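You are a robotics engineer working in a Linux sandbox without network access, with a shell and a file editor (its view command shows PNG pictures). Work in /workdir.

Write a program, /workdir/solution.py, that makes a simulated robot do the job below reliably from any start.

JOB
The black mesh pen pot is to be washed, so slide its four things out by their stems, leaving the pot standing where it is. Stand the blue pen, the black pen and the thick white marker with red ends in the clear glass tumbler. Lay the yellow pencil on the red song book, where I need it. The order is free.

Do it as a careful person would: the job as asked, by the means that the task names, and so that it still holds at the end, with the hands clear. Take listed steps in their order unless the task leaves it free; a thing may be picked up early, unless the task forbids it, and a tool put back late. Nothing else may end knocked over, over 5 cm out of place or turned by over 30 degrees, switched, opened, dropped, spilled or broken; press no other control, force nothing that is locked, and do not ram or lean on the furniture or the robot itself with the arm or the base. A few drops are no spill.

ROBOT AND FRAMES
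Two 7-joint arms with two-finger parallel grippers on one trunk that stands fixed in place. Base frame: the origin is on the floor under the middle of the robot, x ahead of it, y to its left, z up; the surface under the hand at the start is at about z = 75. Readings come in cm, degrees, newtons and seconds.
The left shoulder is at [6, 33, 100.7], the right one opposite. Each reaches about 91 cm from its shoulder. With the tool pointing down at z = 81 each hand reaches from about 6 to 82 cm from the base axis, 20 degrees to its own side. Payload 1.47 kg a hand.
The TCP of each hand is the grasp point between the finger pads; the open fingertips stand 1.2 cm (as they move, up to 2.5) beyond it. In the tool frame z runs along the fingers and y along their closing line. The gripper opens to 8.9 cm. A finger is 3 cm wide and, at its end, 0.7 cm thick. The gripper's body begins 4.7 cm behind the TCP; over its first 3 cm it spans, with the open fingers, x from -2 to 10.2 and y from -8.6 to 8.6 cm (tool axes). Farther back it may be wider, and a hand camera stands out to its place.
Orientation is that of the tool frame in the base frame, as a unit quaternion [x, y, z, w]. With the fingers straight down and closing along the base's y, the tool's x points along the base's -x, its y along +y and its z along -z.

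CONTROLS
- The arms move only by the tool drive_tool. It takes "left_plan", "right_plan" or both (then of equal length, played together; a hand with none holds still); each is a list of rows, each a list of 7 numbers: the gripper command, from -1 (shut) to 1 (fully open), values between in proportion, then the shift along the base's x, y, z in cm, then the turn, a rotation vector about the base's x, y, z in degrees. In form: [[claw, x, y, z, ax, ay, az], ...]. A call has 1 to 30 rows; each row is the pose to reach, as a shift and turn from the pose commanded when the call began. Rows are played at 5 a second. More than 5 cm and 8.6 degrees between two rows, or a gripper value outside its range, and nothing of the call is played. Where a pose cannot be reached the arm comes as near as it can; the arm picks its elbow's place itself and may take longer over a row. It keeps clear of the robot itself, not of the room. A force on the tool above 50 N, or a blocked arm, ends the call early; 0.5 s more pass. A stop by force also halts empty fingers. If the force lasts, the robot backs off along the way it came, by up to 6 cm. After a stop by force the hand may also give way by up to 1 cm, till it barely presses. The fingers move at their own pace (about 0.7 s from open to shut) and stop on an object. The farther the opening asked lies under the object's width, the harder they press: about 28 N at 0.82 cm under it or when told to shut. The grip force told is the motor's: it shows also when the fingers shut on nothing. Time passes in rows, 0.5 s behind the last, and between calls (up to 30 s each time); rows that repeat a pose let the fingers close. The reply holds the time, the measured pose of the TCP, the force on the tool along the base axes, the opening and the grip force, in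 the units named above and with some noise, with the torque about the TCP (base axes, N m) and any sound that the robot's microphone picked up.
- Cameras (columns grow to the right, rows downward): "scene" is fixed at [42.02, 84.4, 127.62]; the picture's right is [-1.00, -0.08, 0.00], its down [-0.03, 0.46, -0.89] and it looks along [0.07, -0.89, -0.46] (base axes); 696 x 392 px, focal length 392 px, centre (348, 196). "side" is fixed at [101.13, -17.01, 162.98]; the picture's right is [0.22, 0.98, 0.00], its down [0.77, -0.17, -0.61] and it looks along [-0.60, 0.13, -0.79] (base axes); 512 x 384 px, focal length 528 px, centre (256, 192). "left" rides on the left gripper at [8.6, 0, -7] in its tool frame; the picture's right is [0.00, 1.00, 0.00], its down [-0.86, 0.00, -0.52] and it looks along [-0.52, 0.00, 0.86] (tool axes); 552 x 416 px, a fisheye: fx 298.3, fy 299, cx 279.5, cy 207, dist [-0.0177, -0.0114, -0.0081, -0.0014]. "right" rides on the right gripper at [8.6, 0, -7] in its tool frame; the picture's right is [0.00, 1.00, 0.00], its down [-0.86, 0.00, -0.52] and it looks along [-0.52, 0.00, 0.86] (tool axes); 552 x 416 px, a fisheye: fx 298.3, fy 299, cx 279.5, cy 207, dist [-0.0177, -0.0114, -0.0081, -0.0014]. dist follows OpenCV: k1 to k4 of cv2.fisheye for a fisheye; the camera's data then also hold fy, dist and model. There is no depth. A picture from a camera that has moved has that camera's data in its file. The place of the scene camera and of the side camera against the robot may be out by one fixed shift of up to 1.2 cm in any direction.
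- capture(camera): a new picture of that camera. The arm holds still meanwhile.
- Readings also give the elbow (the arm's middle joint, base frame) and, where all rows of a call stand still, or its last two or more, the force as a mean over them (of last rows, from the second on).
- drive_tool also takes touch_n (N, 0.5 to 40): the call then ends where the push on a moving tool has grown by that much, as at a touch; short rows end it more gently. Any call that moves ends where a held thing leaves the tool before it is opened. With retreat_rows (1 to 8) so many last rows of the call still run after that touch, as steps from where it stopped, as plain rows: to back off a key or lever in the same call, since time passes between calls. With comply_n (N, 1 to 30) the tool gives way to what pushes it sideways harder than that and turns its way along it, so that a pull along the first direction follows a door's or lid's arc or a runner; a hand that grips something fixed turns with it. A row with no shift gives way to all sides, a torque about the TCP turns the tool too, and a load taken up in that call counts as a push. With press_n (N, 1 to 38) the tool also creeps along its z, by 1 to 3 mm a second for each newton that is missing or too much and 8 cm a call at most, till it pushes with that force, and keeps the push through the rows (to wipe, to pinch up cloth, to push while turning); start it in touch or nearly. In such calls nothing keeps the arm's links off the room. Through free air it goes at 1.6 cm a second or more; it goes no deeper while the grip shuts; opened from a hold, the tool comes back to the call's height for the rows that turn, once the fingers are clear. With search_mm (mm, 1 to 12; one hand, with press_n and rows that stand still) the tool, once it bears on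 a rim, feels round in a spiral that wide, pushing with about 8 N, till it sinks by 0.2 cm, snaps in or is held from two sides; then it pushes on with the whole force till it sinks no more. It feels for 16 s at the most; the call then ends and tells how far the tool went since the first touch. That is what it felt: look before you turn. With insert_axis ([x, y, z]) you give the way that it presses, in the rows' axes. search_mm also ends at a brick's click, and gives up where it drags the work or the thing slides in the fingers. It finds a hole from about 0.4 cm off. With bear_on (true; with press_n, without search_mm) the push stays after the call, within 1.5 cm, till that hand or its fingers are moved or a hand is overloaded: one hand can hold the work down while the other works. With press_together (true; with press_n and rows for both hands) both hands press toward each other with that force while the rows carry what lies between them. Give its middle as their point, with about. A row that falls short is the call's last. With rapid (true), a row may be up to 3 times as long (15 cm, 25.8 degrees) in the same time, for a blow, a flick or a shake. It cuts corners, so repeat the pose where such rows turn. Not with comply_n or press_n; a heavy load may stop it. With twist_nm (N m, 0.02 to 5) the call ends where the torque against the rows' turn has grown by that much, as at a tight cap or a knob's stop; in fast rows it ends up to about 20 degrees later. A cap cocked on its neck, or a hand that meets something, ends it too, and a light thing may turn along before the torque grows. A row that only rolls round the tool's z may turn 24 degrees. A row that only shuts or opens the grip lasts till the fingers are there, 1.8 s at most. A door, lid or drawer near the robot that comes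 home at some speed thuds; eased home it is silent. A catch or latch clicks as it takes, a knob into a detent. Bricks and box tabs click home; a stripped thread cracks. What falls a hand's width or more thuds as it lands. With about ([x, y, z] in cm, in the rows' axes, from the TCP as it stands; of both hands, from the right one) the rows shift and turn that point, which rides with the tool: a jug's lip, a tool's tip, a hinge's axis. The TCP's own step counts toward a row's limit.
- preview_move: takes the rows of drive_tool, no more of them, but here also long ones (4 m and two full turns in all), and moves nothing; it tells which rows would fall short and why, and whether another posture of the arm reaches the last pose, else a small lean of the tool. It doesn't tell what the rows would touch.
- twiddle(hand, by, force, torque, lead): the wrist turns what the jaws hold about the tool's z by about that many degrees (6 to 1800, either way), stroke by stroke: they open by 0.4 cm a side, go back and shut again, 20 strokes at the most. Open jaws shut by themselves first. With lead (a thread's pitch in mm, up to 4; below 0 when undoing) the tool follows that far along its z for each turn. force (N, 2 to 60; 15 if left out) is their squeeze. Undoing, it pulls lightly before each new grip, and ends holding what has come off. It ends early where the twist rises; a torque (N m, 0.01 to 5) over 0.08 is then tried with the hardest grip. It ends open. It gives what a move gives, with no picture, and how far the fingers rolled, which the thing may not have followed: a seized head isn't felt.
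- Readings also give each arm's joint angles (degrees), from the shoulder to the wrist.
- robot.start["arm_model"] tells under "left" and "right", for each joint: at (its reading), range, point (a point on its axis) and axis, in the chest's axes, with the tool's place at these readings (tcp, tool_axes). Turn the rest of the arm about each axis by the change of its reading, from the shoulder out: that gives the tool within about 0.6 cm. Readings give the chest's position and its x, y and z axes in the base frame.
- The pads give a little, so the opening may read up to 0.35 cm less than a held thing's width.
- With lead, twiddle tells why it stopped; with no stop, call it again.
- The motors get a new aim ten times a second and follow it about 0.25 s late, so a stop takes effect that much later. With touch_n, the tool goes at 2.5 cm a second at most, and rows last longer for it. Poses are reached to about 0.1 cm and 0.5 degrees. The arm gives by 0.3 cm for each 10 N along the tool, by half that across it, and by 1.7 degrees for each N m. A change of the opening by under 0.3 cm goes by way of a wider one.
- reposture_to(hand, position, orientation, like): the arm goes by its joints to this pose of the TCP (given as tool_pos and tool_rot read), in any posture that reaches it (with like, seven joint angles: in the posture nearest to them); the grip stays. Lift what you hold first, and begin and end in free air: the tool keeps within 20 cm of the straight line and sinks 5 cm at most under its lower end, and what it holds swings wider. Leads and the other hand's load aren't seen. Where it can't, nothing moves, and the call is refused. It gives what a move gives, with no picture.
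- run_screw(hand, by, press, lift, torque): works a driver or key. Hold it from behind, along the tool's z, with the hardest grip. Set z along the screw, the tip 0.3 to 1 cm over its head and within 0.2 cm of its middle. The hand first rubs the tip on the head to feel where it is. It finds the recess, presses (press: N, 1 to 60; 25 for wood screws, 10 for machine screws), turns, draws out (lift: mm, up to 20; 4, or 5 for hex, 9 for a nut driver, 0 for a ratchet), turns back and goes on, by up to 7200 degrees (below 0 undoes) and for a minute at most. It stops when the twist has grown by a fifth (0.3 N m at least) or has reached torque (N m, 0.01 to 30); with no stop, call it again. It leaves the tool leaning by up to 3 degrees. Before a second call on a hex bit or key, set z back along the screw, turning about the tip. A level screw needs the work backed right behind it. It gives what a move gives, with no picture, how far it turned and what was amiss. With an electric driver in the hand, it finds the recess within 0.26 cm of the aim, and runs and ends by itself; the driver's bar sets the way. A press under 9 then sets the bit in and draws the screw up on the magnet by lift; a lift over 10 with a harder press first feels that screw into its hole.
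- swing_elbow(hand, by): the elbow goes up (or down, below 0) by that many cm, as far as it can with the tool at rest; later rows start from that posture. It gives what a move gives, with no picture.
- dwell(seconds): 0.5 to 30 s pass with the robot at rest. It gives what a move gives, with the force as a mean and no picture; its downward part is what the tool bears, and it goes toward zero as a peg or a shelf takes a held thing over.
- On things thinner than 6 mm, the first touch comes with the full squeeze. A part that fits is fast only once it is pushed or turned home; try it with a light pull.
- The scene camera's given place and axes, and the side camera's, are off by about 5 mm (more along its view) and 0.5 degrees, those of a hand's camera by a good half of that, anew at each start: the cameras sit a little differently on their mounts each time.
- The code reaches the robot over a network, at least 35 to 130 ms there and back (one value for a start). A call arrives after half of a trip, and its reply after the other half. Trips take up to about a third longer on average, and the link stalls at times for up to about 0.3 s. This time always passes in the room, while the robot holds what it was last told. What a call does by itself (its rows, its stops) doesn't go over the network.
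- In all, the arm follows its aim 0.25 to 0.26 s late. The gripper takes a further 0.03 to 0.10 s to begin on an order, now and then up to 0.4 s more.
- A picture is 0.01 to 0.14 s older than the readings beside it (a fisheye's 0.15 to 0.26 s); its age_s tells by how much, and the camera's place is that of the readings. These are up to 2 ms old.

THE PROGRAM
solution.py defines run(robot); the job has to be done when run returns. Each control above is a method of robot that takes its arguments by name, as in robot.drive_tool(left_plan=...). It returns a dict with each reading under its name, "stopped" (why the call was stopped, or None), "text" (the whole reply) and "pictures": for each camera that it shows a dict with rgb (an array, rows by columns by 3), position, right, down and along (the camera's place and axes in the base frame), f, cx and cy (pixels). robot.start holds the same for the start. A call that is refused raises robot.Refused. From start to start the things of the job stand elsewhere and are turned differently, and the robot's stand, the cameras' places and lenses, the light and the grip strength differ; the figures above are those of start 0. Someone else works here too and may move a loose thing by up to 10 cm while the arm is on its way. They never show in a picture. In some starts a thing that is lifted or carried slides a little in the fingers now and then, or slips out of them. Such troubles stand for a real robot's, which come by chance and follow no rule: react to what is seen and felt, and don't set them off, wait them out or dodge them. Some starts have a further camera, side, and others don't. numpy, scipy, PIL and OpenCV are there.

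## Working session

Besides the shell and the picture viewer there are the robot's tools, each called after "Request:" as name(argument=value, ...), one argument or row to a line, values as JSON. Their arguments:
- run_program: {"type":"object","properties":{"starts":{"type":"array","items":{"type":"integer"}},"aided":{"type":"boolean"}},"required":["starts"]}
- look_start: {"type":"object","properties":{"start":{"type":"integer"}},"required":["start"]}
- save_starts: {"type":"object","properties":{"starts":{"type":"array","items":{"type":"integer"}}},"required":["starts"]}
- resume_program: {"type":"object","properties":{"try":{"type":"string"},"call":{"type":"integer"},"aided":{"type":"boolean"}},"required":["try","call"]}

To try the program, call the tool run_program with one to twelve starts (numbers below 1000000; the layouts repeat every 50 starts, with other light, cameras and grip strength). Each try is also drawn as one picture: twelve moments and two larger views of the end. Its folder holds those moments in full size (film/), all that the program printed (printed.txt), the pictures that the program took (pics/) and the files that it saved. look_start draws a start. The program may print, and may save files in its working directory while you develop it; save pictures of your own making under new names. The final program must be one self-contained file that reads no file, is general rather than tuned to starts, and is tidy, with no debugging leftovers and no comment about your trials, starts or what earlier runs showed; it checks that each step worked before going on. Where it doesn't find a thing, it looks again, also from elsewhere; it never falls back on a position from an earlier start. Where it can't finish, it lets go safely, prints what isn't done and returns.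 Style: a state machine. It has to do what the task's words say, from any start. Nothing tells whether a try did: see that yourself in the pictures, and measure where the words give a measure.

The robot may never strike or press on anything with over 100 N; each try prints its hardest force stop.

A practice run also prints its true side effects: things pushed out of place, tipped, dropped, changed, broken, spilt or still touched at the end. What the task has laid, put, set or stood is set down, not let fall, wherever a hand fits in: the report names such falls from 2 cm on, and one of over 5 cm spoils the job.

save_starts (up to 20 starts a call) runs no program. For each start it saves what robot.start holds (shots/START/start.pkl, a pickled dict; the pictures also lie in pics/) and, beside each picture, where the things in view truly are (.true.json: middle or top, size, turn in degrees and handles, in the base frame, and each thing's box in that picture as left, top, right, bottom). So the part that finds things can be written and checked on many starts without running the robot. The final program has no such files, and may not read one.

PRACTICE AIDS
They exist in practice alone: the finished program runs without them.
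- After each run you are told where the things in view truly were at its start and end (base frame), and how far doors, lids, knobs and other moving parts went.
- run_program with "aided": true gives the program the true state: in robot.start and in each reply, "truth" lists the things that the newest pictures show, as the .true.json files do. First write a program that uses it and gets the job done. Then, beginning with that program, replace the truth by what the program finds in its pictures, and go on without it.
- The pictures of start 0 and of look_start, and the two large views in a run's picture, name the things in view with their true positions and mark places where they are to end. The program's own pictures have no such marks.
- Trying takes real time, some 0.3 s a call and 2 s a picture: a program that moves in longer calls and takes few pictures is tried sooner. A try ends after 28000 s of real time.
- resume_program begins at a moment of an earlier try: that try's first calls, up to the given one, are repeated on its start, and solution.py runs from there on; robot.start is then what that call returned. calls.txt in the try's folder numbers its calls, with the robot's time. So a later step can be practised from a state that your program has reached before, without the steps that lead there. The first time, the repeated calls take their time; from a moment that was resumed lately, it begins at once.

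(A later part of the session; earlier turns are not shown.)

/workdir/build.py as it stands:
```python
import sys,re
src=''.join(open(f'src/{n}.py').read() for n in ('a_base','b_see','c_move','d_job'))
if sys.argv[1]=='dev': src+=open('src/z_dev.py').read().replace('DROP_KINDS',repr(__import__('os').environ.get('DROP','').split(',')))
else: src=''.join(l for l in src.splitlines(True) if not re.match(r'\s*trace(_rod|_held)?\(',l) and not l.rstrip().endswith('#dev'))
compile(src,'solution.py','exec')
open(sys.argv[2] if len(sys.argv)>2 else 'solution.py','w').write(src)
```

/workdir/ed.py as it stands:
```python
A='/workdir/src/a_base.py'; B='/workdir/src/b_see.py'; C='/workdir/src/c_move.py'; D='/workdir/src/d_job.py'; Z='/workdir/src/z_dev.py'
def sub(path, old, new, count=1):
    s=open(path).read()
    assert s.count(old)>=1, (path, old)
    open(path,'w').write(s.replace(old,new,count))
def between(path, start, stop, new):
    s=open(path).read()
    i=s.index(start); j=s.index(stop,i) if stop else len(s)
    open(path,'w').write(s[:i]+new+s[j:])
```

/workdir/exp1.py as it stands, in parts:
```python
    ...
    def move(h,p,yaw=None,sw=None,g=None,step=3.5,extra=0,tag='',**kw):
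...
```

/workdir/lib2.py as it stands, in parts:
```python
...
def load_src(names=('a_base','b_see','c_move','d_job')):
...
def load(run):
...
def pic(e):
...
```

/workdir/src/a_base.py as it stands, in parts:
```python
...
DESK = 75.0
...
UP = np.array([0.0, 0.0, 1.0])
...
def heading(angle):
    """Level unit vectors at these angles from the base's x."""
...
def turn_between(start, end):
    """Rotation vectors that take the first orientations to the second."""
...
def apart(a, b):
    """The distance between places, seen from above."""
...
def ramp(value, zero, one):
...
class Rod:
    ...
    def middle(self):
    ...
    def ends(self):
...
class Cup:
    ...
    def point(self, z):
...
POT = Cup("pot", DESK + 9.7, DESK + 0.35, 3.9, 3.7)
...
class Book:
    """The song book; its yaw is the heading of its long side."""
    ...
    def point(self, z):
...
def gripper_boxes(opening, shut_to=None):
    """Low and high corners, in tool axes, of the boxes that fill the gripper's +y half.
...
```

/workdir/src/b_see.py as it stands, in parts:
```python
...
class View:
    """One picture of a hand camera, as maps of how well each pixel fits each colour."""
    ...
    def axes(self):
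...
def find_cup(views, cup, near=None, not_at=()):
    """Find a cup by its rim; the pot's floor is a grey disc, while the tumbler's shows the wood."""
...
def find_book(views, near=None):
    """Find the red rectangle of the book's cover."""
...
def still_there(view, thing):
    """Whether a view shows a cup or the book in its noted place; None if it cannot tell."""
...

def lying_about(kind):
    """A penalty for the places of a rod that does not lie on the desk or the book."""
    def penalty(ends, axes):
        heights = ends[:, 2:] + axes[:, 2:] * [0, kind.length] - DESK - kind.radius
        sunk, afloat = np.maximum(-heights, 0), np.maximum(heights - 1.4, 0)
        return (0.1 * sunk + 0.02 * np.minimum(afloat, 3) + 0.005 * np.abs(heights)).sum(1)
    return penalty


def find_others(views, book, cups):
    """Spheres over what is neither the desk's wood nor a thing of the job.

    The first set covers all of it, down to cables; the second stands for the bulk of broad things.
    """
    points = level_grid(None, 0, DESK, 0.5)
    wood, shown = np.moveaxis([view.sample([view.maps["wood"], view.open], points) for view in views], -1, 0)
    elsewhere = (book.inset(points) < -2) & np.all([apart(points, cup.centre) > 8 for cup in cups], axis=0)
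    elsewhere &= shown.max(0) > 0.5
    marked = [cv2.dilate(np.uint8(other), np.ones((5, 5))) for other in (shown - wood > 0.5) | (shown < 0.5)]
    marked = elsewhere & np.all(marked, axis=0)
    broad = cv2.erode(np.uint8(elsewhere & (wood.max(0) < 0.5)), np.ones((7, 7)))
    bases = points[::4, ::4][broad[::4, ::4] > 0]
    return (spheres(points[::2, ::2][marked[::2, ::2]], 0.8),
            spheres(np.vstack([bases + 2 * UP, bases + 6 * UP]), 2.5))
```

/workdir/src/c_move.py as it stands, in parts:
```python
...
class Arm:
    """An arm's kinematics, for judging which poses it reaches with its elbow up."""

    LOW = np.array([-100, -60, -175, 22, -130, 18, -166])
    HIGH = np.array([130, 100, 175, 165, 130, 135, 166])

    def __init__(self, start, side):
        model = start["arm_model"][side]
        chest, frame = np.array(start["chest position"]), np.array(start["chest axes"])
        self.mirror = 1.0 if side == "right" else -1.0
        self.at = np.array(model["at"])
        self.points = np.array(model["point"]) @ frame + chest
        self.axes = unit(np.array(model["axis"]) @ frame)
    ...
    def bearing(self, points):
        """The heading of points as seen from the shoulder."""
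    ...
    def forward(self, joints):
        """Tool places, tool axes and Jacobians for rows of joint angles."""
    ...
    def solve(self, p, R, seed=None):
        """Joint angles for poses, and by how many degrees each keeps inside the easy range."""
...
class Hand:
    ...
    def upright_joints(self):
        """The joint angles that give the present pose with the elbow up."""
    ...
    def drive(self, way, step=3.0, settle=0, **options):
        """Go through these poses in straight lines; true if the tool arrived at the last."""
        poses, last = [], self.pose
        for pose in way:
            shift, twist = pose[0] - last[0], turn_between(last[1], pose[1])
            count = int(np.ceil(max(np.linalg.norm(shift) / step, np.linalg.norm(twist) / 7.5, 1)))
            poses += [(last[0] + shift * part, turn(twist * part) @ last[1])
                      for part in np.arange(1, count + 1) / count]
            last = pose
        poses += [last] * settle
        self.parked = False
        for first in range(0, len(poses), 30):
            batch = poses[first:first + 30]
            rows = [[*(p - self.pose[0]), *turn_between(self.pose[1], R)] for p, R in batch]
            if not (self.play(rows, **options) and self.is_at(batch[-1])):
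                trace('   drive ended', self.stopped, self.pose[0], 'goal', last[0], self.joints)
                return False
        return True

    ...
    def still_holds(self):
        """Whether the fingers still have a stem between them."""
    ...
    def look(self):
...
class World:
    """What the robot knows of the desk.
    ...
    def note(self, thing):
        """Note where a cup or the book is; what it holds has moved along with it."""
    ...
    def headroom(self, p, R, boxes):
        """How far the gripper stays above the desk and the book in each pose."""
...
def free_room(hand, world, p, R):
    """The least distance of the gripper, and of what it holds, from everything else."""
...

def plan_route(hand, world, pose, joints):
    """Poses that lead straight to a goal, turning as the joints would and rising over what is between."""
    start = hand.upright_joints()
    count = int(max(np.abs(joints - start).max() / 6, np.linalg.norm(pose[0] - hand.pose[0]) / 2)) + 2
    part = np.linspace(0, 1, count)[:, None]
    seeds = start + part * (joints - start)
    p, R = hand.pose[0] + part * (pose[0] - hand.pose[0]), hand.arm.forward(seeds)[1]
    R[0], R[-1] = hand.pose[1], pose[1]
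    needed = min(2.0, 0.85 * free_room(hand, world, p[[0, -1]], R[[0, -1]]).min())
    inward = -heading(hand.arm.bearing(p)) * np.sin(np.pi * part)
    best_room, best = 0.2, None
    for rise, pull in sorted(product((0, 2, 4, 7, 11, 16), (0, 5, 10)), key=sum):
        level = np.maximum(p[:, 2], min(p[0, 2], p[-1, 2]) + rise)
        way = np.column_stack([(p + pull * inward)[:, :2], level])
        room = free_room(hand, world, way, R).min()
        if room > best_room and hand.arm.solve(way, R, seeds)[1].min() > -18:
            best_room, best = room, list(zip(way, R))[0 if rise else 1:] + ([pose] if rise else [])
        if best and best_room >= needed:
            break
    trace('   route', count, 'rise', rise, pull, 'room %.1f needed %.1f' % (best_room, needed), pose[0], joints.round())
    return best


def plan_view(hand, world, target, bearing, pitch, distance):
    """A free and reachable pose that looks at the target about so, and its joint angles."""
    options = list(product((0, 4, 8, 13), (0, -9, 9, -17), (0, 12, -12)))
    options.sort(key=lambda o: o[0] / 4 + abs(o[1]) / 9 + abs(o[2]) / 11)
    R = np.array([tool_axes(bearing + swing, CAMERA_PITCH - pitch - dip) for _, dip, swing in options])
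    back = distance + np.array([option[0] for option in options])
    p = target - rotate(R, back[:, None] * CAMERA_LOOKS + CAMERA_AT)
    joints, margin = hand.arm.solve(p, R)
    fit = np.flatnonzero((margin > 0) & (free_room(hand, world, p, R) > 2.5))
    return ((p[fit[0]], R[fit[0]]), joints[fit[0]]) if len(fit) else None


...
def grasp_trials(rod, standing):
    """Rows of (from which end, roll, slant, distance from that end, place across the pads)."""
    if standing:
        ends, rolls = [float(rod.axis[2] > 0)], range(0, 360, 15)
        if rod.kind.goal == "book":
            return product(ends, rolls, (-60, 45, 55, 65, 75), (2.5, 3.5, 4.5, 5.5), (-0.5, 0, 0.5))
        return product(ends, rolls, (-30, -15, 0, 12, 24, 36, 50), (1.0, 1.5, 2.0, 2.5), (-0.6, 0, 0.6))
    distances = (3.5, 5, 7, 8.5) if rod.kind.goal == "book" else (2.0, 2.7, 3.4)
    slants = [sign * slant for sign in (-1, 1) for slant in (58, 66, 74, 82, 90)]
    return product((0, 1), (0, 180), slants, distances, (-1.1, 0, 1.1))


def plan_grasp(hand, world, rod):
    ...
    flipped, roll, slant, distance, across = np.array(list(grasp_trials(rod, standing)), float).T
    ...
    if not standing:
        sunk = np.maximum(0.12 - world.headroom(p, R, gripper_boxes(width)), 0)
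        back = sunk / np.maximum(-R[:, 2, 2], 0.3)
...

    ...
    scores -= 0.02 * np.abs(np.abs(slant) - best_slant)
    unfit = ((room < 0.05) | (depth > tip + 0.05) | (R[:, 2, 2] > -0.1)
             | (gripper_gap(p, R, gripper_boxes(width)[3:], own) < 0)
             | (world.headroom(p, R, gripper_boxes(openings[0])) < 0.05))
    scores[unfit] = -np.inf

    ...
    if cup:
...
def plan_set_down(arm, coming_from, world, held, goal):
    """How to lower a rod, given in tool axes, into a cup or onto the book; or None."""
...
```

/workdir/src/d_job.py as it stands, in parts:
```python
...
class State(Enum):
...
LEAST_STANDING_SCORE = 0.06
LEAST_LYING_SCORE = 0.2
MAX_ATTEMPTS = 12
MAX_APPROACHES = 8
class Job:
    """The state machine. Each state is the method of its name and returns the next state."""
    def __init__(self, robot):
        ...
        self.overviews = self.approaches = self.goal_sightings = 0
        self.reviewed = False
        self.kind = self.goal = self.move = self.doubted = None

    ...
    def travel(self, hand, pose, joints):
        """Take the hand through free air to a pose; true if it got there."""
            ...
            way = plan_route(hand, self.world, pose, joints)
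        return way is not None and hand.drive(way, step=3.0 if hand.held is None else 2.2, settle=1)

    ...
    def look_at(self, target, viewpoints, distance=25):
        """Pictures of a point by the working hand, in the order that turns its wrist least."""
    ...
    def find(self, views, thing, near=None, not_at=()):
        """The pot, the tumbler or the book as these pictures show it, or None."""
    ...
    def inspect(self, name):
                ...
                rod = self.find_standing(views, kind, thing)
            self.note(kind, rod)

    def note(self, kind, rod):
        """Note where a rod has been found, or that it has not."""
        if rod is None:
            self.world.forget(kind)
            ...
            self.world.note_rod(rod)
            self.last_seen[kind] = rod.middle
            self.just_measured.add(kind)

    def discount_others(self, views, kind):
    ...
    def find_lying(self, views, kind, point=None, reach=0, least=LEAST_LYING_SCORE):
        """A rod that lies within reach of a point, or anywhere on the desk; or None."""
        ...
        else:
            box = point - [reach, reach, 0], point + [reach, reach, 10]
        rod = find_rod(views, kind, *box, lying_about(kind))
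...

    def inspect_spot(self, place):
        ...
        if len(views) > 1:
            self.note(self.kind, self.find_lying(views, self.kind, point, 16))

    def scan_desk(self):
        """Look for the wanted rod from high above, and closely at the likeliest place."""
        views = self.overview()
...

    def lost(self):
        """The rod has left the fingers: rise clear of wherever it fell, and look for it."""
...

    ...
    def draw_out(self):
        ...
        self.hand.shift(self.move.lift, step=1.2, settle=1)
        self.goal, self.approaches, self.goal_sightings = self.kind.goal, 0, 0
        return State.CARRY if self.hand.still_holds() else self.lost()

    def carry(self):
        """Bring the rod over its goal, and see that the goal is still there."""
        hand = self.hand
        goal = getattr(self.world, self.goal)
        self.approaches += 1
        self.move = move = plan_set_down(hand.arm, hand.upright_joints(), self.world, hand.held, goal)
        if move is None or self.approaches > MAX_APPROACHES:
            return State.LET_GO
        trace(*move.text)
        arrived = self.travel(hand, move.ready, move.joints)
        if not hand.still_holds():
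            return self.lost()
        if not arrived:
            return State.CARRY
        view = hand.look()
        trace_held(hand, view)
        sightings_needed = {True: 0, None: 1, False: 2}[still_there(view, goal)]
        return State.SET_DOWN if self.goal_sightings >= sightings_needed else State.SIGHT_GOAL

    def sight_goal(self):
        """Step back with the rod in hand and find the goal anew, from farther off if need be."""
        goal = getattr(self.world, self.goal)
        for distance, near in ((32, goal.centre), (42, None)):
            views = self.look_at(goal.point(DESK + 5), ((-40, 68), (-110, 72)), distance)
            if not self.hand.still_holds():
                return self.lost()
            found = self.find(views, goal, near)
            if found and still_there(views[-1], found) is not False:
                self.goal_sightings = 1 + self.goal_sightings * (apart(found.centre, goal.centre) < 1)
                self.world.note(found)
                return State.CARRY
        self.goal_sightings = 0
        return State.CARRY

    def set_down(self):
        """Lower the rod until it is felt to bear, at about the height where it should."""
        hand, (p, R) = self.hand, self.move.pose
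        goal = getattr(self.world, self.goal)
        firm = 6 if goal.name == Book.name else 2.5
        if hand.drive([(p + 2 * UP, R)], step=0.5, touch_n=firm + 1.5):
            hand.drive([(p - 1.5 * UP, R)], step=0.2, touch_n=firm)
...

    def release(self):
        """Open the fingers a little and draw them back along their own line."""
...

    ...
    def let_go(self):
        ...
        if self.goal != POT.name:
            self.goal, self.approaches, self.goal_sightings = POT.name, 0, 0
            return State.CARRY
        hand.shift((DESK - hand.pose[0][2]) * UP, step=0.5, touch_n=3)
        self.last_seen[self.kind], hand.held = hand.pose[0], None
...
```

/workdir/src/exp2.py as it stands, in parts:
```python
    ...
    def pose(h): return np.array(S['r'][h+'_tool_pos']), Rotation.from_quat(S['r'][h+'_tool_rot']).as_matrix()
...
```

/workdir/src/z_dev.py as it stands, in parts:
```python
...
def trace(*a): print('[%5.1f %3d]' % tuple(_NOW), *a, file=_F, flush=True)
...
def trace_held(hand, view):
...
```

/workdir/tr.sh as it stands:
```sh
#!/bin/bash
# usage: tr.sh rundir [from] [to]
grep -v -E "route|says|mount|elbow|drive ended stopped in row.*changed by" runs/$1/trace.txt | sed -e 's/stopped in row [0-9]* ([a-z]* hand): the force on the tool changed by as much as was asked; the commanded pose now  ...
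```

View /workdir/runs/009_start7/film.png

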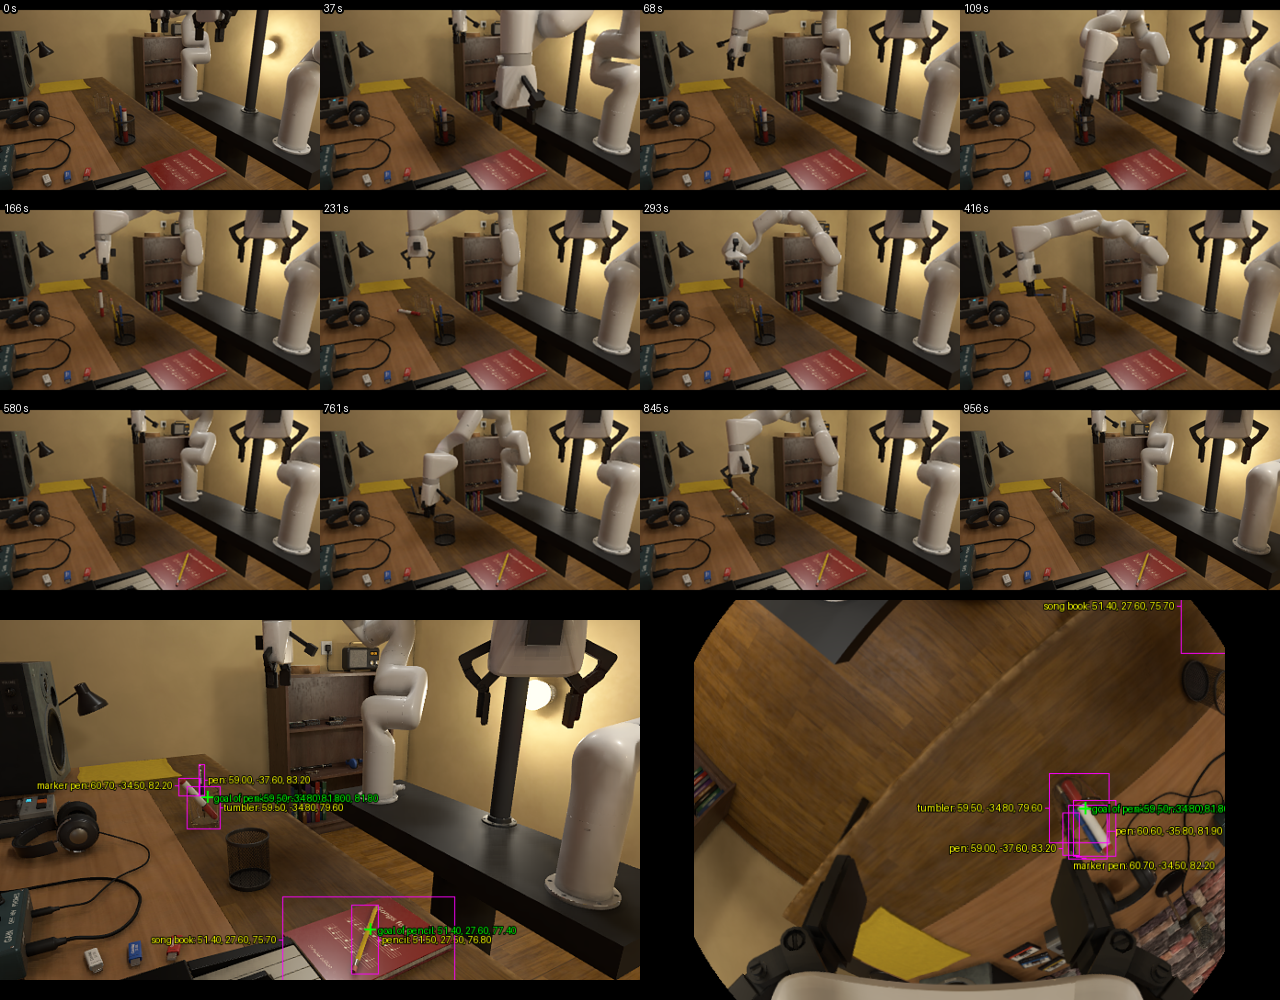

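```bash
cd /workdir && python3 - <<'EOF'
from ed import *
between(B,'def lying_about(','def find_others(','''def lying_about(kind):
    """A penalty for the places of a rod that does not rest on the desk or the book.

    It is mild for a raised end: a fallen rod may lean on something, or have landed upright.
    """
    def penalty(ends, axes):
        low, high = np.sort(ends[:, 2:] + axes[:, 2:] * [0, kind.length], axis=1).T - DESK
        low, high = low - kind.radius * (1 - axes[:, 2] ** 2), high - kind.radius
        unsupported = np.abs(low - np.clip(low, 0, Book.top - DESK))
        return 0.1 * unsupported + 0.02 * np.clip(high - 1.4, 0, 3) + 0.004 * (np.abs(low) + np.abs(high))
    return penalty


''')
sub(D,"point + [reach, reach, 10]","point + [reach, reach, 13]")
sub(C,"LOW = np.array([-100, -60, -175, 22, -130, 18, -166])","LOW = np.array([-100, -60, -175, 39, -130, 14, -166])")
sub(C,"else (2.0, 2.7, 3.4)","else (2.6, 3.2, 3.8)")
sub(C,"sunk = np.maximum(0.12 - world.headroom","sunk = np.maximum(0.08 - world.headroom")
sub(C,"(depth > tip + 0.05)","(depth > tip - 0.12)")
sub(C,"(world.headroom(p, R, gripper_boxes(openings[0])) < 0.05))","(world.headroom(p, R, gripper_boxes(openings[0])) < 0.03))")
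between(C,'def plan_route(','def plan_view(','''def plan_route(hand, world, pose, joints):
    """Poses that lead straight to a goal, turning as the joints would and rising over what is between."""
    start, (here, facing) = hand.upright_joints(), hand.pose
    step, wanted = (3.0, 2.0) if hand.held is None else (2.6, 3.0)
    part = np.linspace(0, 1, 400)[:, None]
    progress, detour = ramp(part, 0.06, 0.94), ramp(np.minimum(part, 1 - part), 0, 0.14)
    seeds = start + progress * (joints - start)
    p, R = here + progress * (pose[0] - here), hand.arm.forward(seeds)[1]
    R[0], R[-1] = facing, pose[1]
    twists = np.linalg.norm(turn_between(R[:-1], R[1:]), axis=1)
    end_rooms = free_room(hand, world, p[[0, -1]], R[[0, -1]])
    inward = -heading(hand.arm.bearing(p))
    best_spare, best = -np.inf, None
    for rise, pull in sorted(product((0, 2, 4, 7, 11, 16), (0, 5, 10)), key=sum):
        lift = np.maximum(min(here[2], pose[0][2]) + rise - p[:, 2:], 0)
        way = p + detour * (lift * UP + pull * inward)
        effort = np.cumsum(np.append(0, np.maximum(np.linalg.norm(np.diff(way, axis=0), axis=1) / step, twists / 7)))
        rows = np.searchsorted(effort, np.linspace(0, effort[-1], int(effort[-1]) + 2))[1:].clip(0, len(way) - 1)
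        rows[-1] = len(way) - 1
        from_ends = np.linalg.norm(way[rows, None] - p[[0, -1]], axis=-1)
        room = free_room(hand, world, way[rows], R[rows])
        spare = (room - np.minimum(wanted, (0.85 * end_rooms + 0.15 * from_ends).min(1))).min()
        if spare > best_spare and room.min() > 0.2 and hand.arm.solve(way[rows], R[rows], seeds[rows])[1].min() > -9:
            best_spare, best = spare, list(zip(way[rows], R[rows]))
        if best_spare >= 0:
            break
    trace('   route', best and len(best), 'rise', rise, pull, 'spare %.1f' % best_spare, pose[0], joints.round())
    return best


''')
sub(C,"np.linalg.norm(twist) / 7.5, 1)))","np.linalg.norm(twist) / 8.0, 1)))")
sub(D,"hand.drive(way, step=3.0 if hand.held is None else 2.2, settle=1)","hand.drive(way, step=4.0, settle=1)")
between(D,'    def carry(self):','    def release(self):','''    def carry(self):
        """Bring the rod over its goal, and see that the goal is still there."""
        hand = self.hand
        goal = getattr(self.world, self.goal)
        self.approaches += 1
        self.move = move = plan_set_down(hand.arm, hand.upright_joints(), self.world, hand.held, goal)
        if move is None or self.approaches > MAX_APPROACHES:
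            return State.LET_GO
        trace(*move.text)
        too_level_to_see = move.ready[1][2, 2] > -0.6
        if too_level_to_see and not self.goal_sightings:
            return State.SIGHT_GOAL
        arrived = self.travel(hand, move.ready, move.joints)
        if not hand.still_holds():
            return self.lost()
        if not arrived:
            return State.CARRY
        view = hand.look()
        trace_held(hand, view)
        sightings_needed = {True: 0, None: 1, False: 2}[still_there(view, goal)]
        return State.SET_DOWN if self.goal_sightings >= sightings_needed else State.SIGHT_GOAL

    def sight_goal(self):
        """Turn the camera on the goal with the rod in hand, from farther off and aside if need be."""
        hand, goal = self.hand, getattr(self.world, self.goal)
        target, closing = goal.point(DESK + 5), hand.pose[1][:, 1]
        facing = np.degrees(np.arctan2(-closing[0], closing[1]))
        swing = (hand.arm.mirror * (facing - hand.arm.bearing(target)) + 180) % 360 - 180
        for turned, distance in ((np.clip(abs(swing), 30, 150), 30), (40, 38), (100, 42)):
            for view in self.look_at(target, [(np.copysign(turned, swing), 70)], distance):
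                found = goal if still_there(view, goal) else self.find([view], goal, goal.centre)
                if found and hand.still_holds() and still_there(view, found):
                    self.goal_sightings = 1 + self.goal_sightings * (apart(found.centre, goal.centre) < 1)
                    self.world.note(found)
                    return State.CARRY
            if not hand.still_holds():
                return self.lost()
        self.goal_sightings = 0
        self.approaches += 2
        return State.CARRY

    def set_down(self):
        """Lower the rod until it is felt to bear, at about the height where it should.

        A rod that has slid in the fingers bears sooner; far too soon is believed only the second time.
        """
        hand, (p, R) = self.hand, self.move.pose
        goal = getattr(self.world, self.goal)
        firm = 6 if goal.name == Book.name else 2.5
        if hand.drive([(p + 1.5 * UP, R)], step=0.5, touch_n=firm + 1.5):
            hand.drive([(p - 1.5 * UP, R)], step=0.2, touch_n=firm)
        trace('   set', hand.stopped, hand.pose[0] - p, 'w', hand.opening)
        if not hand.still_holds():
            return self.lost()
        height = hand.pose[0][2] - p[2]
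        bears = hand.stopped and height < (6.0 if self.lowered_before else 3.5)
        verdict = still_there(hand.look(), goal)
        in_place = self.goal_sightings > 1 or (height > -0.75 if verdict is None else verdict)
        if bears and in_place:
            return State.RELEASE
        self.lowered_before = True
        hand.drive([self.move.ready], step=1.5)
        if not hand.still_holds():
            return self.lost()
        return State.CARRY if in_place and verdict else State.SIGHT_GOAL

''')
sub(D,'''        self.goal, self.approaches, self.goal_sightings = self.kind.goal, 0, 0
        return State.CARRY if self.hand.still_holds() else self.lost()''','''        return self.head_for(self.kind.goal) if self.hand.still_holds() else self.lost()''')
sub(D,'''            self.goal, self.approaches, self.goal_sightings = POT.name, 0, 0
            return State.CARRY
''','''            return self.head_for(POT.name)
''')
sub(D,'''    def lost(self):''','''    def head_for(self, goal):
        """Begin to take the held rod to the thing of this name."""
        self.goal, self.approaches, self.goal_sightings, self.lowered_before = goal, 0, 0, False
        return State.CARRY

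    def lost(self):''')
sub(D,"        self.reviewed = False\n","        self.lowered_before = self.reviewed = False\n")
EOF
cat > t_false.py <<'EOF'
from lib2 import *
import re
from dataclasses import replace
S=load_src()
NAME={'marker':'marker pen','pencil':'pencil','blue pen':'pen','black pen':'pen'}
for run in sys.argv[1:]:
    L=load(run); idx={e['call']:i for i,e in enumerate(L)}
    mk=lambda e:S.View(pic(e),np.zeros(6),e['last'][e['cam']+'_gripper_width'])
    T={t['name']:t for e in L[:4] for t in e['truth']}
    job=S.Job.__new__(S.Job); job.world=w=S.World()
    ov=[mk(e) for e in L[:4]]
    w.pot=S.find_cup(ov,S.POT); w.tumbler=S.find_cup(ov,S.TUMBLER,None,[w.pot.centre]); w.book=S.find_book(ov)
    w.marks,w.clutter=S.find_others(ov,w.book,w.cups)
    calls=sorted({int(m[1]) for l in open(f'runs/{run}/trace.txt') if (m:=re.match(r'\[\s*[\d.]+\s+(\d+)\] rod lying 4',l))})[:9]
    for call in [L[3]['call']]+calls:
        es=L[idx[call]-3:idx[call]+1]; s=''
        e=es[0]['pic']; point=None if call==L[3]['call'] else e['position']+e['along']*(75-e['position'][2])/e['along'][2]
        for kind in S.KINDS:
            got=[]; S.trace_rod=lambda t,k,r:got.append(r)
            job.find_lying([mk(e) for e in es],kind,point,16); rod=got[0]
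            if rod is None: s+=' | none'; continue
            c=[t for e in es for t in e['truth'] if t['name']==NAME[kind.name]]
            err=min([np.linalg.norm(rod.middle-t['centre']) for t in c]+[99])
            s+=' | %s %.2f %s%s'%(kind.name[:4],rod.score,'e%.1f'%err if err<2.5 else 'FALSE'+str(rod.middle.round()),' up' if abs(rod.axis[2])>.5 else '')
        print(run,call,s)
EOF
python3 t_false.py 009_start7 008_start2 008_start4
```

```text
009_start7 14  | mark 0.06 FALSE[74. 65. 77.] | blue -0.01 FALSE[62. -8. 76.] | penc -0.03 FALSE[71.  7. 76.] | blac -0.00 FALSE[84. 36. 76.]
009_start7 80  | mark 0.47 e0.8 up | blue -0.12 FALSE[59. -3. 79.] up | penc -0.12 FALSE[63. -6. 80.] up | blac -0.09 FALSE[ 81. -43.  81.] up
009_start7 125  | mark 0.42 e1.4 | none | penc -0.13 FALSE[61. -8. 80.] up | blac -0.10 FALSE[ 78. -17.  79.] up
009_start7 190  | mark 0.16 e0.2 up | blue 0.31 e1.6 | penc -0.13 FALSE[58. -4. 81.] up | blac 0.13 e0.8
009_start7 263  | mark -0.07 FALSE[44. 31. 76.] | blue -0.19 FALSE[41. 28. 76.] | penc 0.50 e0.8 | blac 0.00 FALSE[66. 29. 82.] up
009_start7 308  | mark 0.22 e0.5 up | blue 0.25 e0.5 up | penc -0.16 FALSE[ 41. -20.  81.] up | blac 0.26 e1.3
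009_start7 323  | mark 0.21 e0.6 up | blue 0.33 e0.2 up | penc -0.05 FALSE[ 31. -52.  75.] | blac 0.19 e0.7
009_start7 340  | mark 0.22 e0.6 up | blue 0.34 e0.2 up | penc -0.15 FALSE[ 50. -43.  75.] | blac 0.18 e0.9
009_start7 357  | mark 0.22 e0.6 up | blue 0.35 e0.1 up | penc -0.19 FALSE[ 62. -36.  75.] | blac 0.22 e0.8
009_start7 388  | mark 0.43 e0.4 up | blue 0.24 e0.5 up | penc -0.15 FALSE[ 45. -42.  81.] up | blac 0.28 e0.9
008_start2 13  | mark 0.03 FALSE[74. 64. 77.] | blue -0.01 FALSE[62. -9. 76.] | penc -0.02 FALSE[70.  7. 76.] | blac -0.00 FALSE[84. 34. 76.]
008_start2 148  | mark -0.07 FALSE[83. 10. 79.] | blue -0.17 FALSE[81.  8. 83.] up | penc 0.38 e0.7 | blac 0.15 e0.8 up
008_start4 13  | mark 0.04 FALSE[75. 64. 77.] | blue -0.02 FALSE[62. -9. 76.] | penc -0.00 FALSE[70.  8. 76.] | blac -0.00 FALSE[83. 35. 76.]
008_start4 209  | mark 0.03 FALSE[44. 39. 77.] | blue -0.07 FALSE[34.  4. 76.] | penc 0.48 e0.5 | blac 0.05 FALSE[67. 29. 82.] up
008_start4 237  | mark -0.03 FALSE[45. 38. 76.] | blue -0.19 FALSE[44. 32. 76.] | penc 0.39 e0.5 | blac 0.00 FALSE[63. 30. 83.] up
008_start4 305  | mark 0.01 FALSE[46. 39. 76.] | blue -0.15 FALSE[29. 14. 76.] | penc 0.39 e0.5 | blac -0.07 FALSE[61.  4. 79.]
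008_start4 357  | mark 0.02 FALSE[44. 39. 77.] | blue -0.06 FALSE[33.  7. 76.] | penc 0.50 e0.4 | blac 0.02 FALSE[66. 29. 82.] up
008_start4 384  | mark -0.02 FALSE[45. 39. 76.] | blue -0.19 FALSE[42. 32. 76.] | penc 0.40 e0.4 | blac 0.01 FALSE[64. 30. 83.] up
008_start4 397  | mark -0.04 FALSE[42. 37. 76.] | blue -0.19 FALSE[44. 28. 76.] | penc 0.44 e0.8 | blac -0.01 FALSE[65. 29. 83.] up
008_start4 408  | mark -0.02 FALSE[45. 39. 76.] | blue -0.19 FALSE[45. 26. 76.] | penc 0.46 e0.4 | blac -0.05 FALSE[66. 29. 81.] up
008_start4 421  | mark -0.01 FALSE[44. 39. 77.] | blue -0.19 FALSE[42. 31. 76.] | penc 0.46 e0.7 | blac -0.01 FALSE[66. 29. 82.] up
008_start4 435  | mark -0.04 FALSE[44. 38. 77.] | blue -0.19 FALSE[42. 31. 76.] | penc 0.46 e0.8 | blac 0.01 FALSE[66. 29. 82.] up
```

```bash
cd /workdir && python3 - <<'EOF'
from ed import *
sub(D,"LEAST_LYING_SCORE = 0.2","LEAST_LYING_SCORE = 0.12")
sub(D,'''            self.last_seen[kind] = rod.middle
            self.just_measured.add(kind)
''','''            self.last_seen[kind] = rod.middle
''')
sub(D,'''            self.note(kind, rod)

''','''            self.note(kind, rod)
            if rod:
                self.just_measured.add(kind)

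''')
sub(D,'''            self.note(self.kind, self.find_lying(views, self.kind, point, 16))
''','''            self.note(self.kind, self.find_lying(views, self.kind, point, 16))
        if self.world.homes[self.kind] in ("desk", Book.name):
            self.just_measured.add(self.kind)
''')
EOF
time python3 t_lying.py 2 40; python3 build.py dev
```

```text
6 pencil mid [84.  4.] ax [ 0.13 -0.99] pot [65.  0.] tum [ 50. -38.] 0.3s NO GRASP
33 blue pen mid [ 63. -12.] ax [-0.45 -0.89] pot [60. -5.] tum [ 62. -28.] 0.3s NO GRASP
34 pencil mid [70. -3.] ax [0.73 0.69] pot [60.  0.] tum [ 60. -37.] 0.5s NO GRASP
37 40
real	0m56.982s
user	0m55.122s
sys	0m2.044s
```

```bash
cd /workdir && python3 - <<'EOF'
from ed import *
sub(C,"-130, 14, -166])","-130, 14, -168])"); sub(C,"130, 135, 166])","130, 135, 168])")
EOF
python3 build.py dev
cat > brief.sh <<'EOF'
#!/bin/bash
# key lines of runs
for r in "$@"; do echo "=== $r"; ./tr.sh $r | grep -E "TRUE .*\] ->|grasp|shut|set |drive ended|SEARCH|SIGHT|LET_GO|SURVEY|rod lying|cpu|held" | sed -e 's/true z//' -e 's/the commanded pose is now the measured one//' -e 's/ foot .*//' -e 's/\(room [0-9.]*\) \[.*/\1/' -e 's/\(held slide.* w [0-9.]*\) .*ERR/\1 ERR/' -e 's/  */ /g' | grep -v "set down" | cut -c1-170; done
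EOF
chmod +x brief.sh
```

```text
(no output)
```

Request:
run_program(
  starts=[8,9,10,11,12,13],
  aided=true,
)

```text
start 8: the program ran to its end; ended at 374 s after 202 calls; force stops 0; side effects: none; picture: runs/010_start8/film.png
truly, at the start (base frame, cm): pencil middle [62.8, -1.6, 83.9], turned 151.0 degrees; song book middle [47.8, 22.1, 75.7], turned 12.0 degrees; pen middle [59.9, -2.8, 82.5], turned 92.0 degrees; tumbler middle [61.9, -21.7, 79.6], turned 27.0 degrees; marker pen middle [60.2, 1.7, 82.1], turned 17.0 degrees; pen middle [62.5, 1.3, 82.5], turned -154.0 degrees; pen pot middle [60.0, 0.0, 79.9], turned -90.0 degrees
truly, at the end (base frame, cm): pencil middle [48.1, 21.8, 76.8], turned 93.0 degrees; song book middle [47.8, 22.1, 75.7], turned 12.0 degrees; pen middle [62.5, -24.5, 83.2], turned 106.0 degrees; tumbler middle [61.9, -21.7, 79.6], turned 27.0 degrees; marker pen middle [64.2, -20.4, 83.0], turned -154.0 degrees; pen middle [59.5, -20.7, 82.7], turned -8.0 degrees
truly, parts that move: highest b key turns from 0 (shut) to 3 (open) degrees: -0 at the start, -0 to -0 on the way, -0 at the end; highest a key turns from 0 (shut) to 3 (open) degrees: -0 at the start, -0 to -0 on the way, -0 at the end; top c key turns from 0 (shut) to 3 (open) degrees: -0 at the start, -0 to -0 on the way, -0 at the end; highest g key turns from 0 (shut) to 3 (open) degrees: -0 at the start, -0 to -0 on the way, -0 at the end; highest a sharp key turns from 0 (shut) to 3 (open) degrees: -0 at the start, -0 to -0 on the way, -0 at the end; highest f key turns from 0 (shut) to 3 (open) degrees: -0 at the start, -0 to -0 on the way, -0 at the end; highest g sharp key turns from 0 (shut) to 3 (open) degrees: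 -0 at the start, -0 to -0 on the way, -0 at the end; highest e key turns from 0 (shut) to 3 (open) degrees: -0 at the start, -0 to -0 on the way, -0 at the end
Done: the three pens stand in the tumbler and the pencil lies on the book.

start 9: the program ran to its end; ended at 674 s after 367 calls; force stops 0; side effects: pen pot pen1 on the floor; picture: runs/010_start9/film.png
truly, at the start (base frame, cm): pencil middle [62.8, -6.6, 83.9], turned 151.0 degrees; song book middle [53.5, 19.7, 75.7], turned 1.0 degrees; pen middle [59.9, -7.8, 82.5], turned 92.0 degrees; tumbler middle [42.9, -36.7, 79.6], turned -21.0 degrees; marker pen middle [60.2, -3.3, 82.1], turned 17.0 degrees; pen middle [62.5, -3.7, 82.5], turned -154.0 degrees; pen pot middle [60.0, -5.0, 79.9], turned -90.0 degrees
truly, at the end (base frame, cm): pencil middle [53.5, 19.2, 76.8], turned 92.0 degrees; song book middle [53.5, 19.7, 75.7], turned 1.0 degrees; pen middle [61.7, -24.6, 0.6], turned -4.0 degrees; tumbler middle [42.9, -36.7, 79.6], turned -21.0 degrees; marker pen middle [45.5, -36.4, 82.9], turned -159.0 degrees; pen middle [42.9, -33.7, 83.2], turned -88.0 degrees
truly, parts that move: highest a key turns from 0 (shut) to 3 (open) degrees: -0 at the start, -0 to -0 on the way, -0 at the end; highest b key turns from 0 (shut) to 3 (open) degrees: -0 at the start, -0 to -0 on the way, -0 at the end; highest g key turns from 0 (shut) to 3 (open) degrees: -0 at the start, -0 to -0 on the way, -0 at the end; highest f key turns from 0 (shut) to 3 (open) degrees: -0 at the start, -0 to -0 on the way, -0 at the end; top c key turns from 0 (shut) to 3 (open) degrees: -0 at the start, -0 to -0 on the way, -0 at the end; highest e key turns from 0 (shut) to 3 (open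) degrees: -0 at the start, -0 to -0 on the way, -0 at the end; highest a sharp key turns from 0 (shut) to 3 (open) degrees: -0 at the start, -0 to -0 on the way, -0 at the end; highest g sharp key turns from 0 (shut) to 3 (open) degrees: -0 at the start, -0 to -0 on the way, -0 at the end
The blue pen slipped out of the fingers.
The pencil slipped out of the fingers.
The pencil slipped out of the fingers.
Not done: the blue pen was not brought to the tumbler.

start 10: the program ran to its end; ended at 397 s after 202 calls; force stops 0; side effects: none; picture: runs/010_start10/film.png
truly, at the start (base frame, cm): pencil middle [62.8, 3.4, 83.9], turned 151.0 degrees; song book middle [49.3, 25.4, 75.7], turned -122.0 degrees; pen middle [59.9, 2.2, 82.5], turned 92.0 degrees; tumbler middle [52.2, -25.3, 79.6], turned 130.0 degrees; marker pen middle [60.2, 6.7, 82.1], turned 17.0 degrees; pen middle [62.5, 6.3, 82.5], turned -154.0 degrees; pen pot middle [60.0, 5.0, 79.9], turned -90.0 degrees
truly, at the end (base frame, cm): pencil middle [49.0, 25.6, 76.8], turned -82.0 degrees; song book middle [49.4, 25.4, 75.7], turned -123.0 degrees; pen middle [51.3, -28.0, 83.1], turned 80.0 degrees; tumbler middle [52.2, -25.3, 79.6], turned 130.0 degrees; marker pen middle [54.6, -24.5, 83.0], turned -163.0 degrees; pen middle [50.3, -23.0, 83.2], turned -52.0 degrees
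truly, parts that move: highest b key turns from 0 (shut) to 3 (open) degrees: -0 at the start, -0 to -0 on the way, -0 at the end; top c key turns from 0 (shut) to 3 (open) degrees: -0 at the start, -0 to -0 on the way, -0 at the end; highest a key turns from 0 (shut) to 3 (open) degrees: -0 at the start, -0 to -0 on the way, -0 at the end; highest a sharp key turns from 0 (shut) to 3 (open) degrees: -0 at the start, -0 to -0 on the way, -0 at the end; highest g key turns from 0 (shut) to 3 (open) degrees: -0 at the start, -0 to -0 on the way, -0 at the end; highest g sharp key turns from 0 (shut) to 3 (open) degrees: -0 at the start, -0 to -0 on the way, -0 at the end; highest f key turns from 0 (shut) to 3 (open) degrees: -0 at the start, -0 to -0 on the way, -0 at the end; highest f sharp key turns from 0 (shut) to 3 (open) degrees: -0 at the start, -0 to -0 on the way, -0 at the end
Done: the three pens stand in the tumbler and the pencil lies on the book.

start 11: the program ran to its end; ended at 578 s after 320 calls; force stops 0; side effects: none; picture: runs/010_start11/film.png
truly, at the start (base frame, cm): pencil middle [57.8, 3.4, 83.9], turned 151.0 degrees; song book middle [43.4, 26.1, 75.7], turned -128.0 degrees; pen middle [54.9, 2.2, 82.5], turned 92.0 degrees; tumbler middle [54.8, -26.3, 79.6], turned -157.0 degrees; marker pen middle [55.2, 6.6, 82.1], turned 17.0 degrees; pen middle [57.5, 6.3, 82.5], turned -154.0 degrees; pen pot middle [55.0, 5.0, 79.9], turned -90.0 degrees; top c key middle [66.5, 36.6, 81.0], turned to -0.0 degrees (shut 0.0, open 3.0); highest b key middle [65.7, 38.7, 81.0], turned to -0.0 degrees (shut 0.0, open 3.0); highest a key middle [65.6, 41.2, 81.0], turned to -0.0 degrees (shut 0.0, open 3.0);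 highest a sharp key middle [69.1, 39.8, 82.3], turned to -0.0 degrees (shut 0.0, open 3.0); highest g key middle [65.6, 43.7, 81.0], turned to -0.0 degrees (shut 0.0, open 3.0); highest g sharp key middle [69.1, 42.4, 82.3], turned to -0.0 degrees (shut 0.0, open 3.0); highest f key middle [65.7, 46.2, 81.0], turned to -0.0 degrees (shut 0.0, open 3.0)
truly, at the end (base frame, cm): pencil middle [54.6, 3.4, 82.5], turned 85.0 degrees; song book middle [43.4, 26.1, 75.7], turned -128.0 degrees; pen middle [54.9, -29.1, 83.2], turned 93.0 degrees; tumbler middle [54.8, -26.3, 79.6], turned -157.0 degrees; marker pen middle [57.2, -25.6, 82.9], turned -161.0 degrees; pen middle [55.8, 4.3, 81.3], turned 84.0 degrees; highest b key middle [65.7, 38.7, 81.0], turned to -0.0 degrees (shut 0.0, open 3.0); highest a key middle [65.6, 41.2, 81.0], turned to -0.0 degrees (shut 0.0, open 3.0); highest g key middle [65.6, 43.7, 81.0], turned to -0.0 degrees (shut 0.0, open 3.0); top c key middle [66.5, 36.6, 81.0], turned to -0.0 degrees (shut 0.0, open 3.0); highest f key middle [65.7, 46.2, 81.0], turned to -0.0 degrees (shut 0.0, open 3.0); highest e key middle [65.8, 48.1, 81.0], turned to -0.0 degrees (shut 0.0, open 3.0); highest a sharp key middle [69.1, 39.8, 82.3], turned to -0.0 degrees (shut 0.0, open 3.0); highest g sharp key middle [69.1, 42.4, 82.3], turned to -0.0 degrees (shut 0.0, open 3.0); highest d key middle [65.8, 50.7, 81.0], turned to -0.0 degrees (shut 0.0, open 3.0); highest f sharp key middle [69.1, 45.1, 82.3], turned to -0.0 degrees (shut 0.0, open 3.0)
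truly, parts that move: top c key turns from 0 (shut) to 3 (open) degrees: -0 at the start, -0 to -0 on the way, -0 at the end; highest b key turns from 0 (shut) to 3 (open) degrees: -0 at the start, -0 to -0 on the way, -0 at the end; highest a key turns from 0 (shut) to 3 (open) degrees: -0 at the start, -0 to -0 on the way, -0 at the end; highest a sharp key turns from 0 (shut) to 3 (open) degrees: -0 at the start, -0 to -0 on the way, -0 at the end; highest g key turns from 0 (shut) to 3 (open) degrees: -0 at the start, -0 to -0 on the way, -0 at the end; highest g sharp key turns from 0 (shut) to 3 (open) degrees: -0 at the start, -0 to -0 on the way, -0 at the end; highest f key turns from 0 (shut) to 3 (open) degrees: -0 at the start, -0 to -0 on the way, -0 at the end; highest e key turns from 0 (shut) to 3 (open) degrees: -0 at the start, -0 to -0 on the way, -0 at the end
Not done: the pencil was not brought to the book.
Not done: the black pen was not brought to the tumbler.

start 12: the program ran to its end; ended at 396 s after 206 calls; force stops 0; side effects: none; picture: runs/010_start12/film.png
truly, at the start (base frame, cm): pencil middle [62.8, 3.4, 83.9], turned 151.0 degrees; song book middle [49.9, 32.5, 75.7], turned 113.0 degrees; pen middle [59.9, 2.2, 82.5], turned 92.0 degrees; tumbler middle [45.7, -22.7, 79.6], turned 169.0 degrees; marker pen middle [60.2, 6.6, 82.1], turned 17.0 degrees; pen middle [62.5, 6.3, 82.5], turned -154.0 degrees; pen pot middle [60.0, 5.0, 79.9], turned -90.0 degrees
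truly, at the end (base frame, cm): pencil middle [50.2, 32.6, 76.8], turned -130.0 degrees; song book middle [49.9, 32.5, 75.7], turned 113.0 degrees; pen middle [45.0, -25.5, 83.2], turned 75.0 degrees; tumbler middle [45.7, -22.7, 79.6], turned 169.0 degrees; marker pen middle [48.2, -21.9, 82.9], turned -162.0 degrees; pen middle [43.6, -20.6, 83.1], turned -46.0 degrees
truly, parts that move: highest b key turns from 0 (shut) to 3 (open) degrees: -0 at the start, -0 to -0 on the way, -0 at the end; top c key turns from 0 (shut) to 3 (open) degrees: -0 at the start, -0 to -0 on the way, -0 at the end; highest a key turns from 0 (shut) to 3 (open) degrees: -0 at the start, -0 to -0 on the way, -0 at the end; highest a sharp key turns from 0 (shut) to 3 (open) degrees: -0 at the start, -0 to -0 on the way, -0 at the end; highest g key turns from 0 (shut) to 3 (open) degrees: -0 at the start, -0 to -0 on the way, -0 at the end; highest g sharp key turns from 0 (shut) to 3 (open) degrees: -0 at the start, -0 to -0 on the way, -0 at the end; highest f key turns from 0 (shut) to 3 (open) degrees: -0 at the start, -0 to -0 on the way, -0 at the end; highest f sharp key turns from 0 (shut) to 3 (open) degrees: -0 at the start, -0 to -0 on the way, -0 at the end
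Done: the three pens stand in the tumbler and the pencil lies on the book.

start 13: the program ran to its end; ended at 371 s after 203 calls; force stops 0; side effects: none; picture: runs/010_start13/film.png
truly, at the start (base frame, cm): pencil middle [57.8, -6.6, 83.9], turned 151.0 degrees; song book middle [43.4, 16.1, 75.7], turned -151.0 degrees; pen middle [54.9, -7.8, 82.5], turned 92.0 degrees; tumbler middle [42.5, -28.2, 79.6], turned -109.0 degrees; marker pen middle [55.2, -3.4, 82.1], turned 17.0 degrees; pen middle [57.5, -3.7, 82.5], turned -154.0 degrees; pen pot middle [55.0, -5.0, 79.9], turned -90.0 degrees; top c key middle [66.5, 26.6, 81.0], turned to -0.0 degrees (shut 0.0, open 3.0); highest b key middle [65.7, 28.7, 81.0], turned to -0.0 degrees (shut 0.0, open 3.0)
truly, at the end (base frame, cm): pencil middle [43.6, 15.7, 76.8], turned 89.0 degrees; song book middle [43.4, 16.1, 75.7], turned -151.0 degrees; pen middle [41.4, -31.0, 83.2], turned 74.0 degrees; tumbler middle [42.5, -28.2, 79.6], turned -109.0 degrees; marker pen middle [44.9, -27.4, 83.0], turned -166.0 degrees; pen middle [40.4, -26.0, 83.2], turned -46.0 degrees; highest f key middle [65.7, 36.2, 81.0], turned to -0.0 degrees (shut 0.0, open 3.0); highest e key middle [65.8, 38.1, 81.0], turned to -0.0 degrees (shut 0.0, open 3.0); highest d key middle [65.8, 40.7, 81.0], turned to -0.0 degrees (shut 0.0, open 3.0); highest g key middle [65.6, 33.7, 81.0], turned to -0.0 degrees (shut 0.0, open 3.0); highest c key middle [65.8, 43.2, 81.0], turned to -0.0 degrees (shut 0.0, open 3.0); highest a key middle [65.6, 31.2, 81.0], turned to -0.0 degrees (shut 0.0, open 3.0); high b key middle [65.7, 45.1, 81.0], turned to -0.0 degrees (shut 0.0, open 3.0); highest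 b key middle [65.7, 28.7, 81.0], turned to -0.0 degrees (shut 0.0, open 3.0); high a key middle [65.7, 47.6, 81.0], turned to -0.0 degrees (shut 0.0, open 3.0); high g key middle [65.7, 50.1, 81.0], turned to -0.0 degrees (shut 0.0, open 3.0)
truly, parts that move: top c key turns from 0 (shut) to 3 (open) degrees: -0 at the start, -0 to -0 on the way, -0 at the end; highest b key turns from 0 (shut) to 3 (open) degrees: -0 at the start, -0 to -0 on the way, -0 at the end; highest f key turns from 0 (shut) to 3 (open) degrees: -0 at the start, -0 to -0 on the way, -0 at the end; highest e key turns from 0 (shut) to 3 (open) degrees: -0 at the start, -0 to -0 on the way, -0 at the end; highest d key turns from 0 (shut) to 3 (open) degrees: -0 at the start, -0 to -0 on the way, -0 at the end; highest g key turns from 0 (shut) to 3 (open) degrees: -0 at the start, -0 to -0 on the way, -0 at the end; highest c key turns from 0 (shut) to 3 (open) degrees: -0 at the start, -0 to -0 on the way, -0 at the end; highest a key turns from 0 (shut) to 3 (open) degrees: -0 at the start, -0 to -0 on the way, -0 at the end
Done: the three pens stand in the tumbler and the pencil lies on the book.
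```

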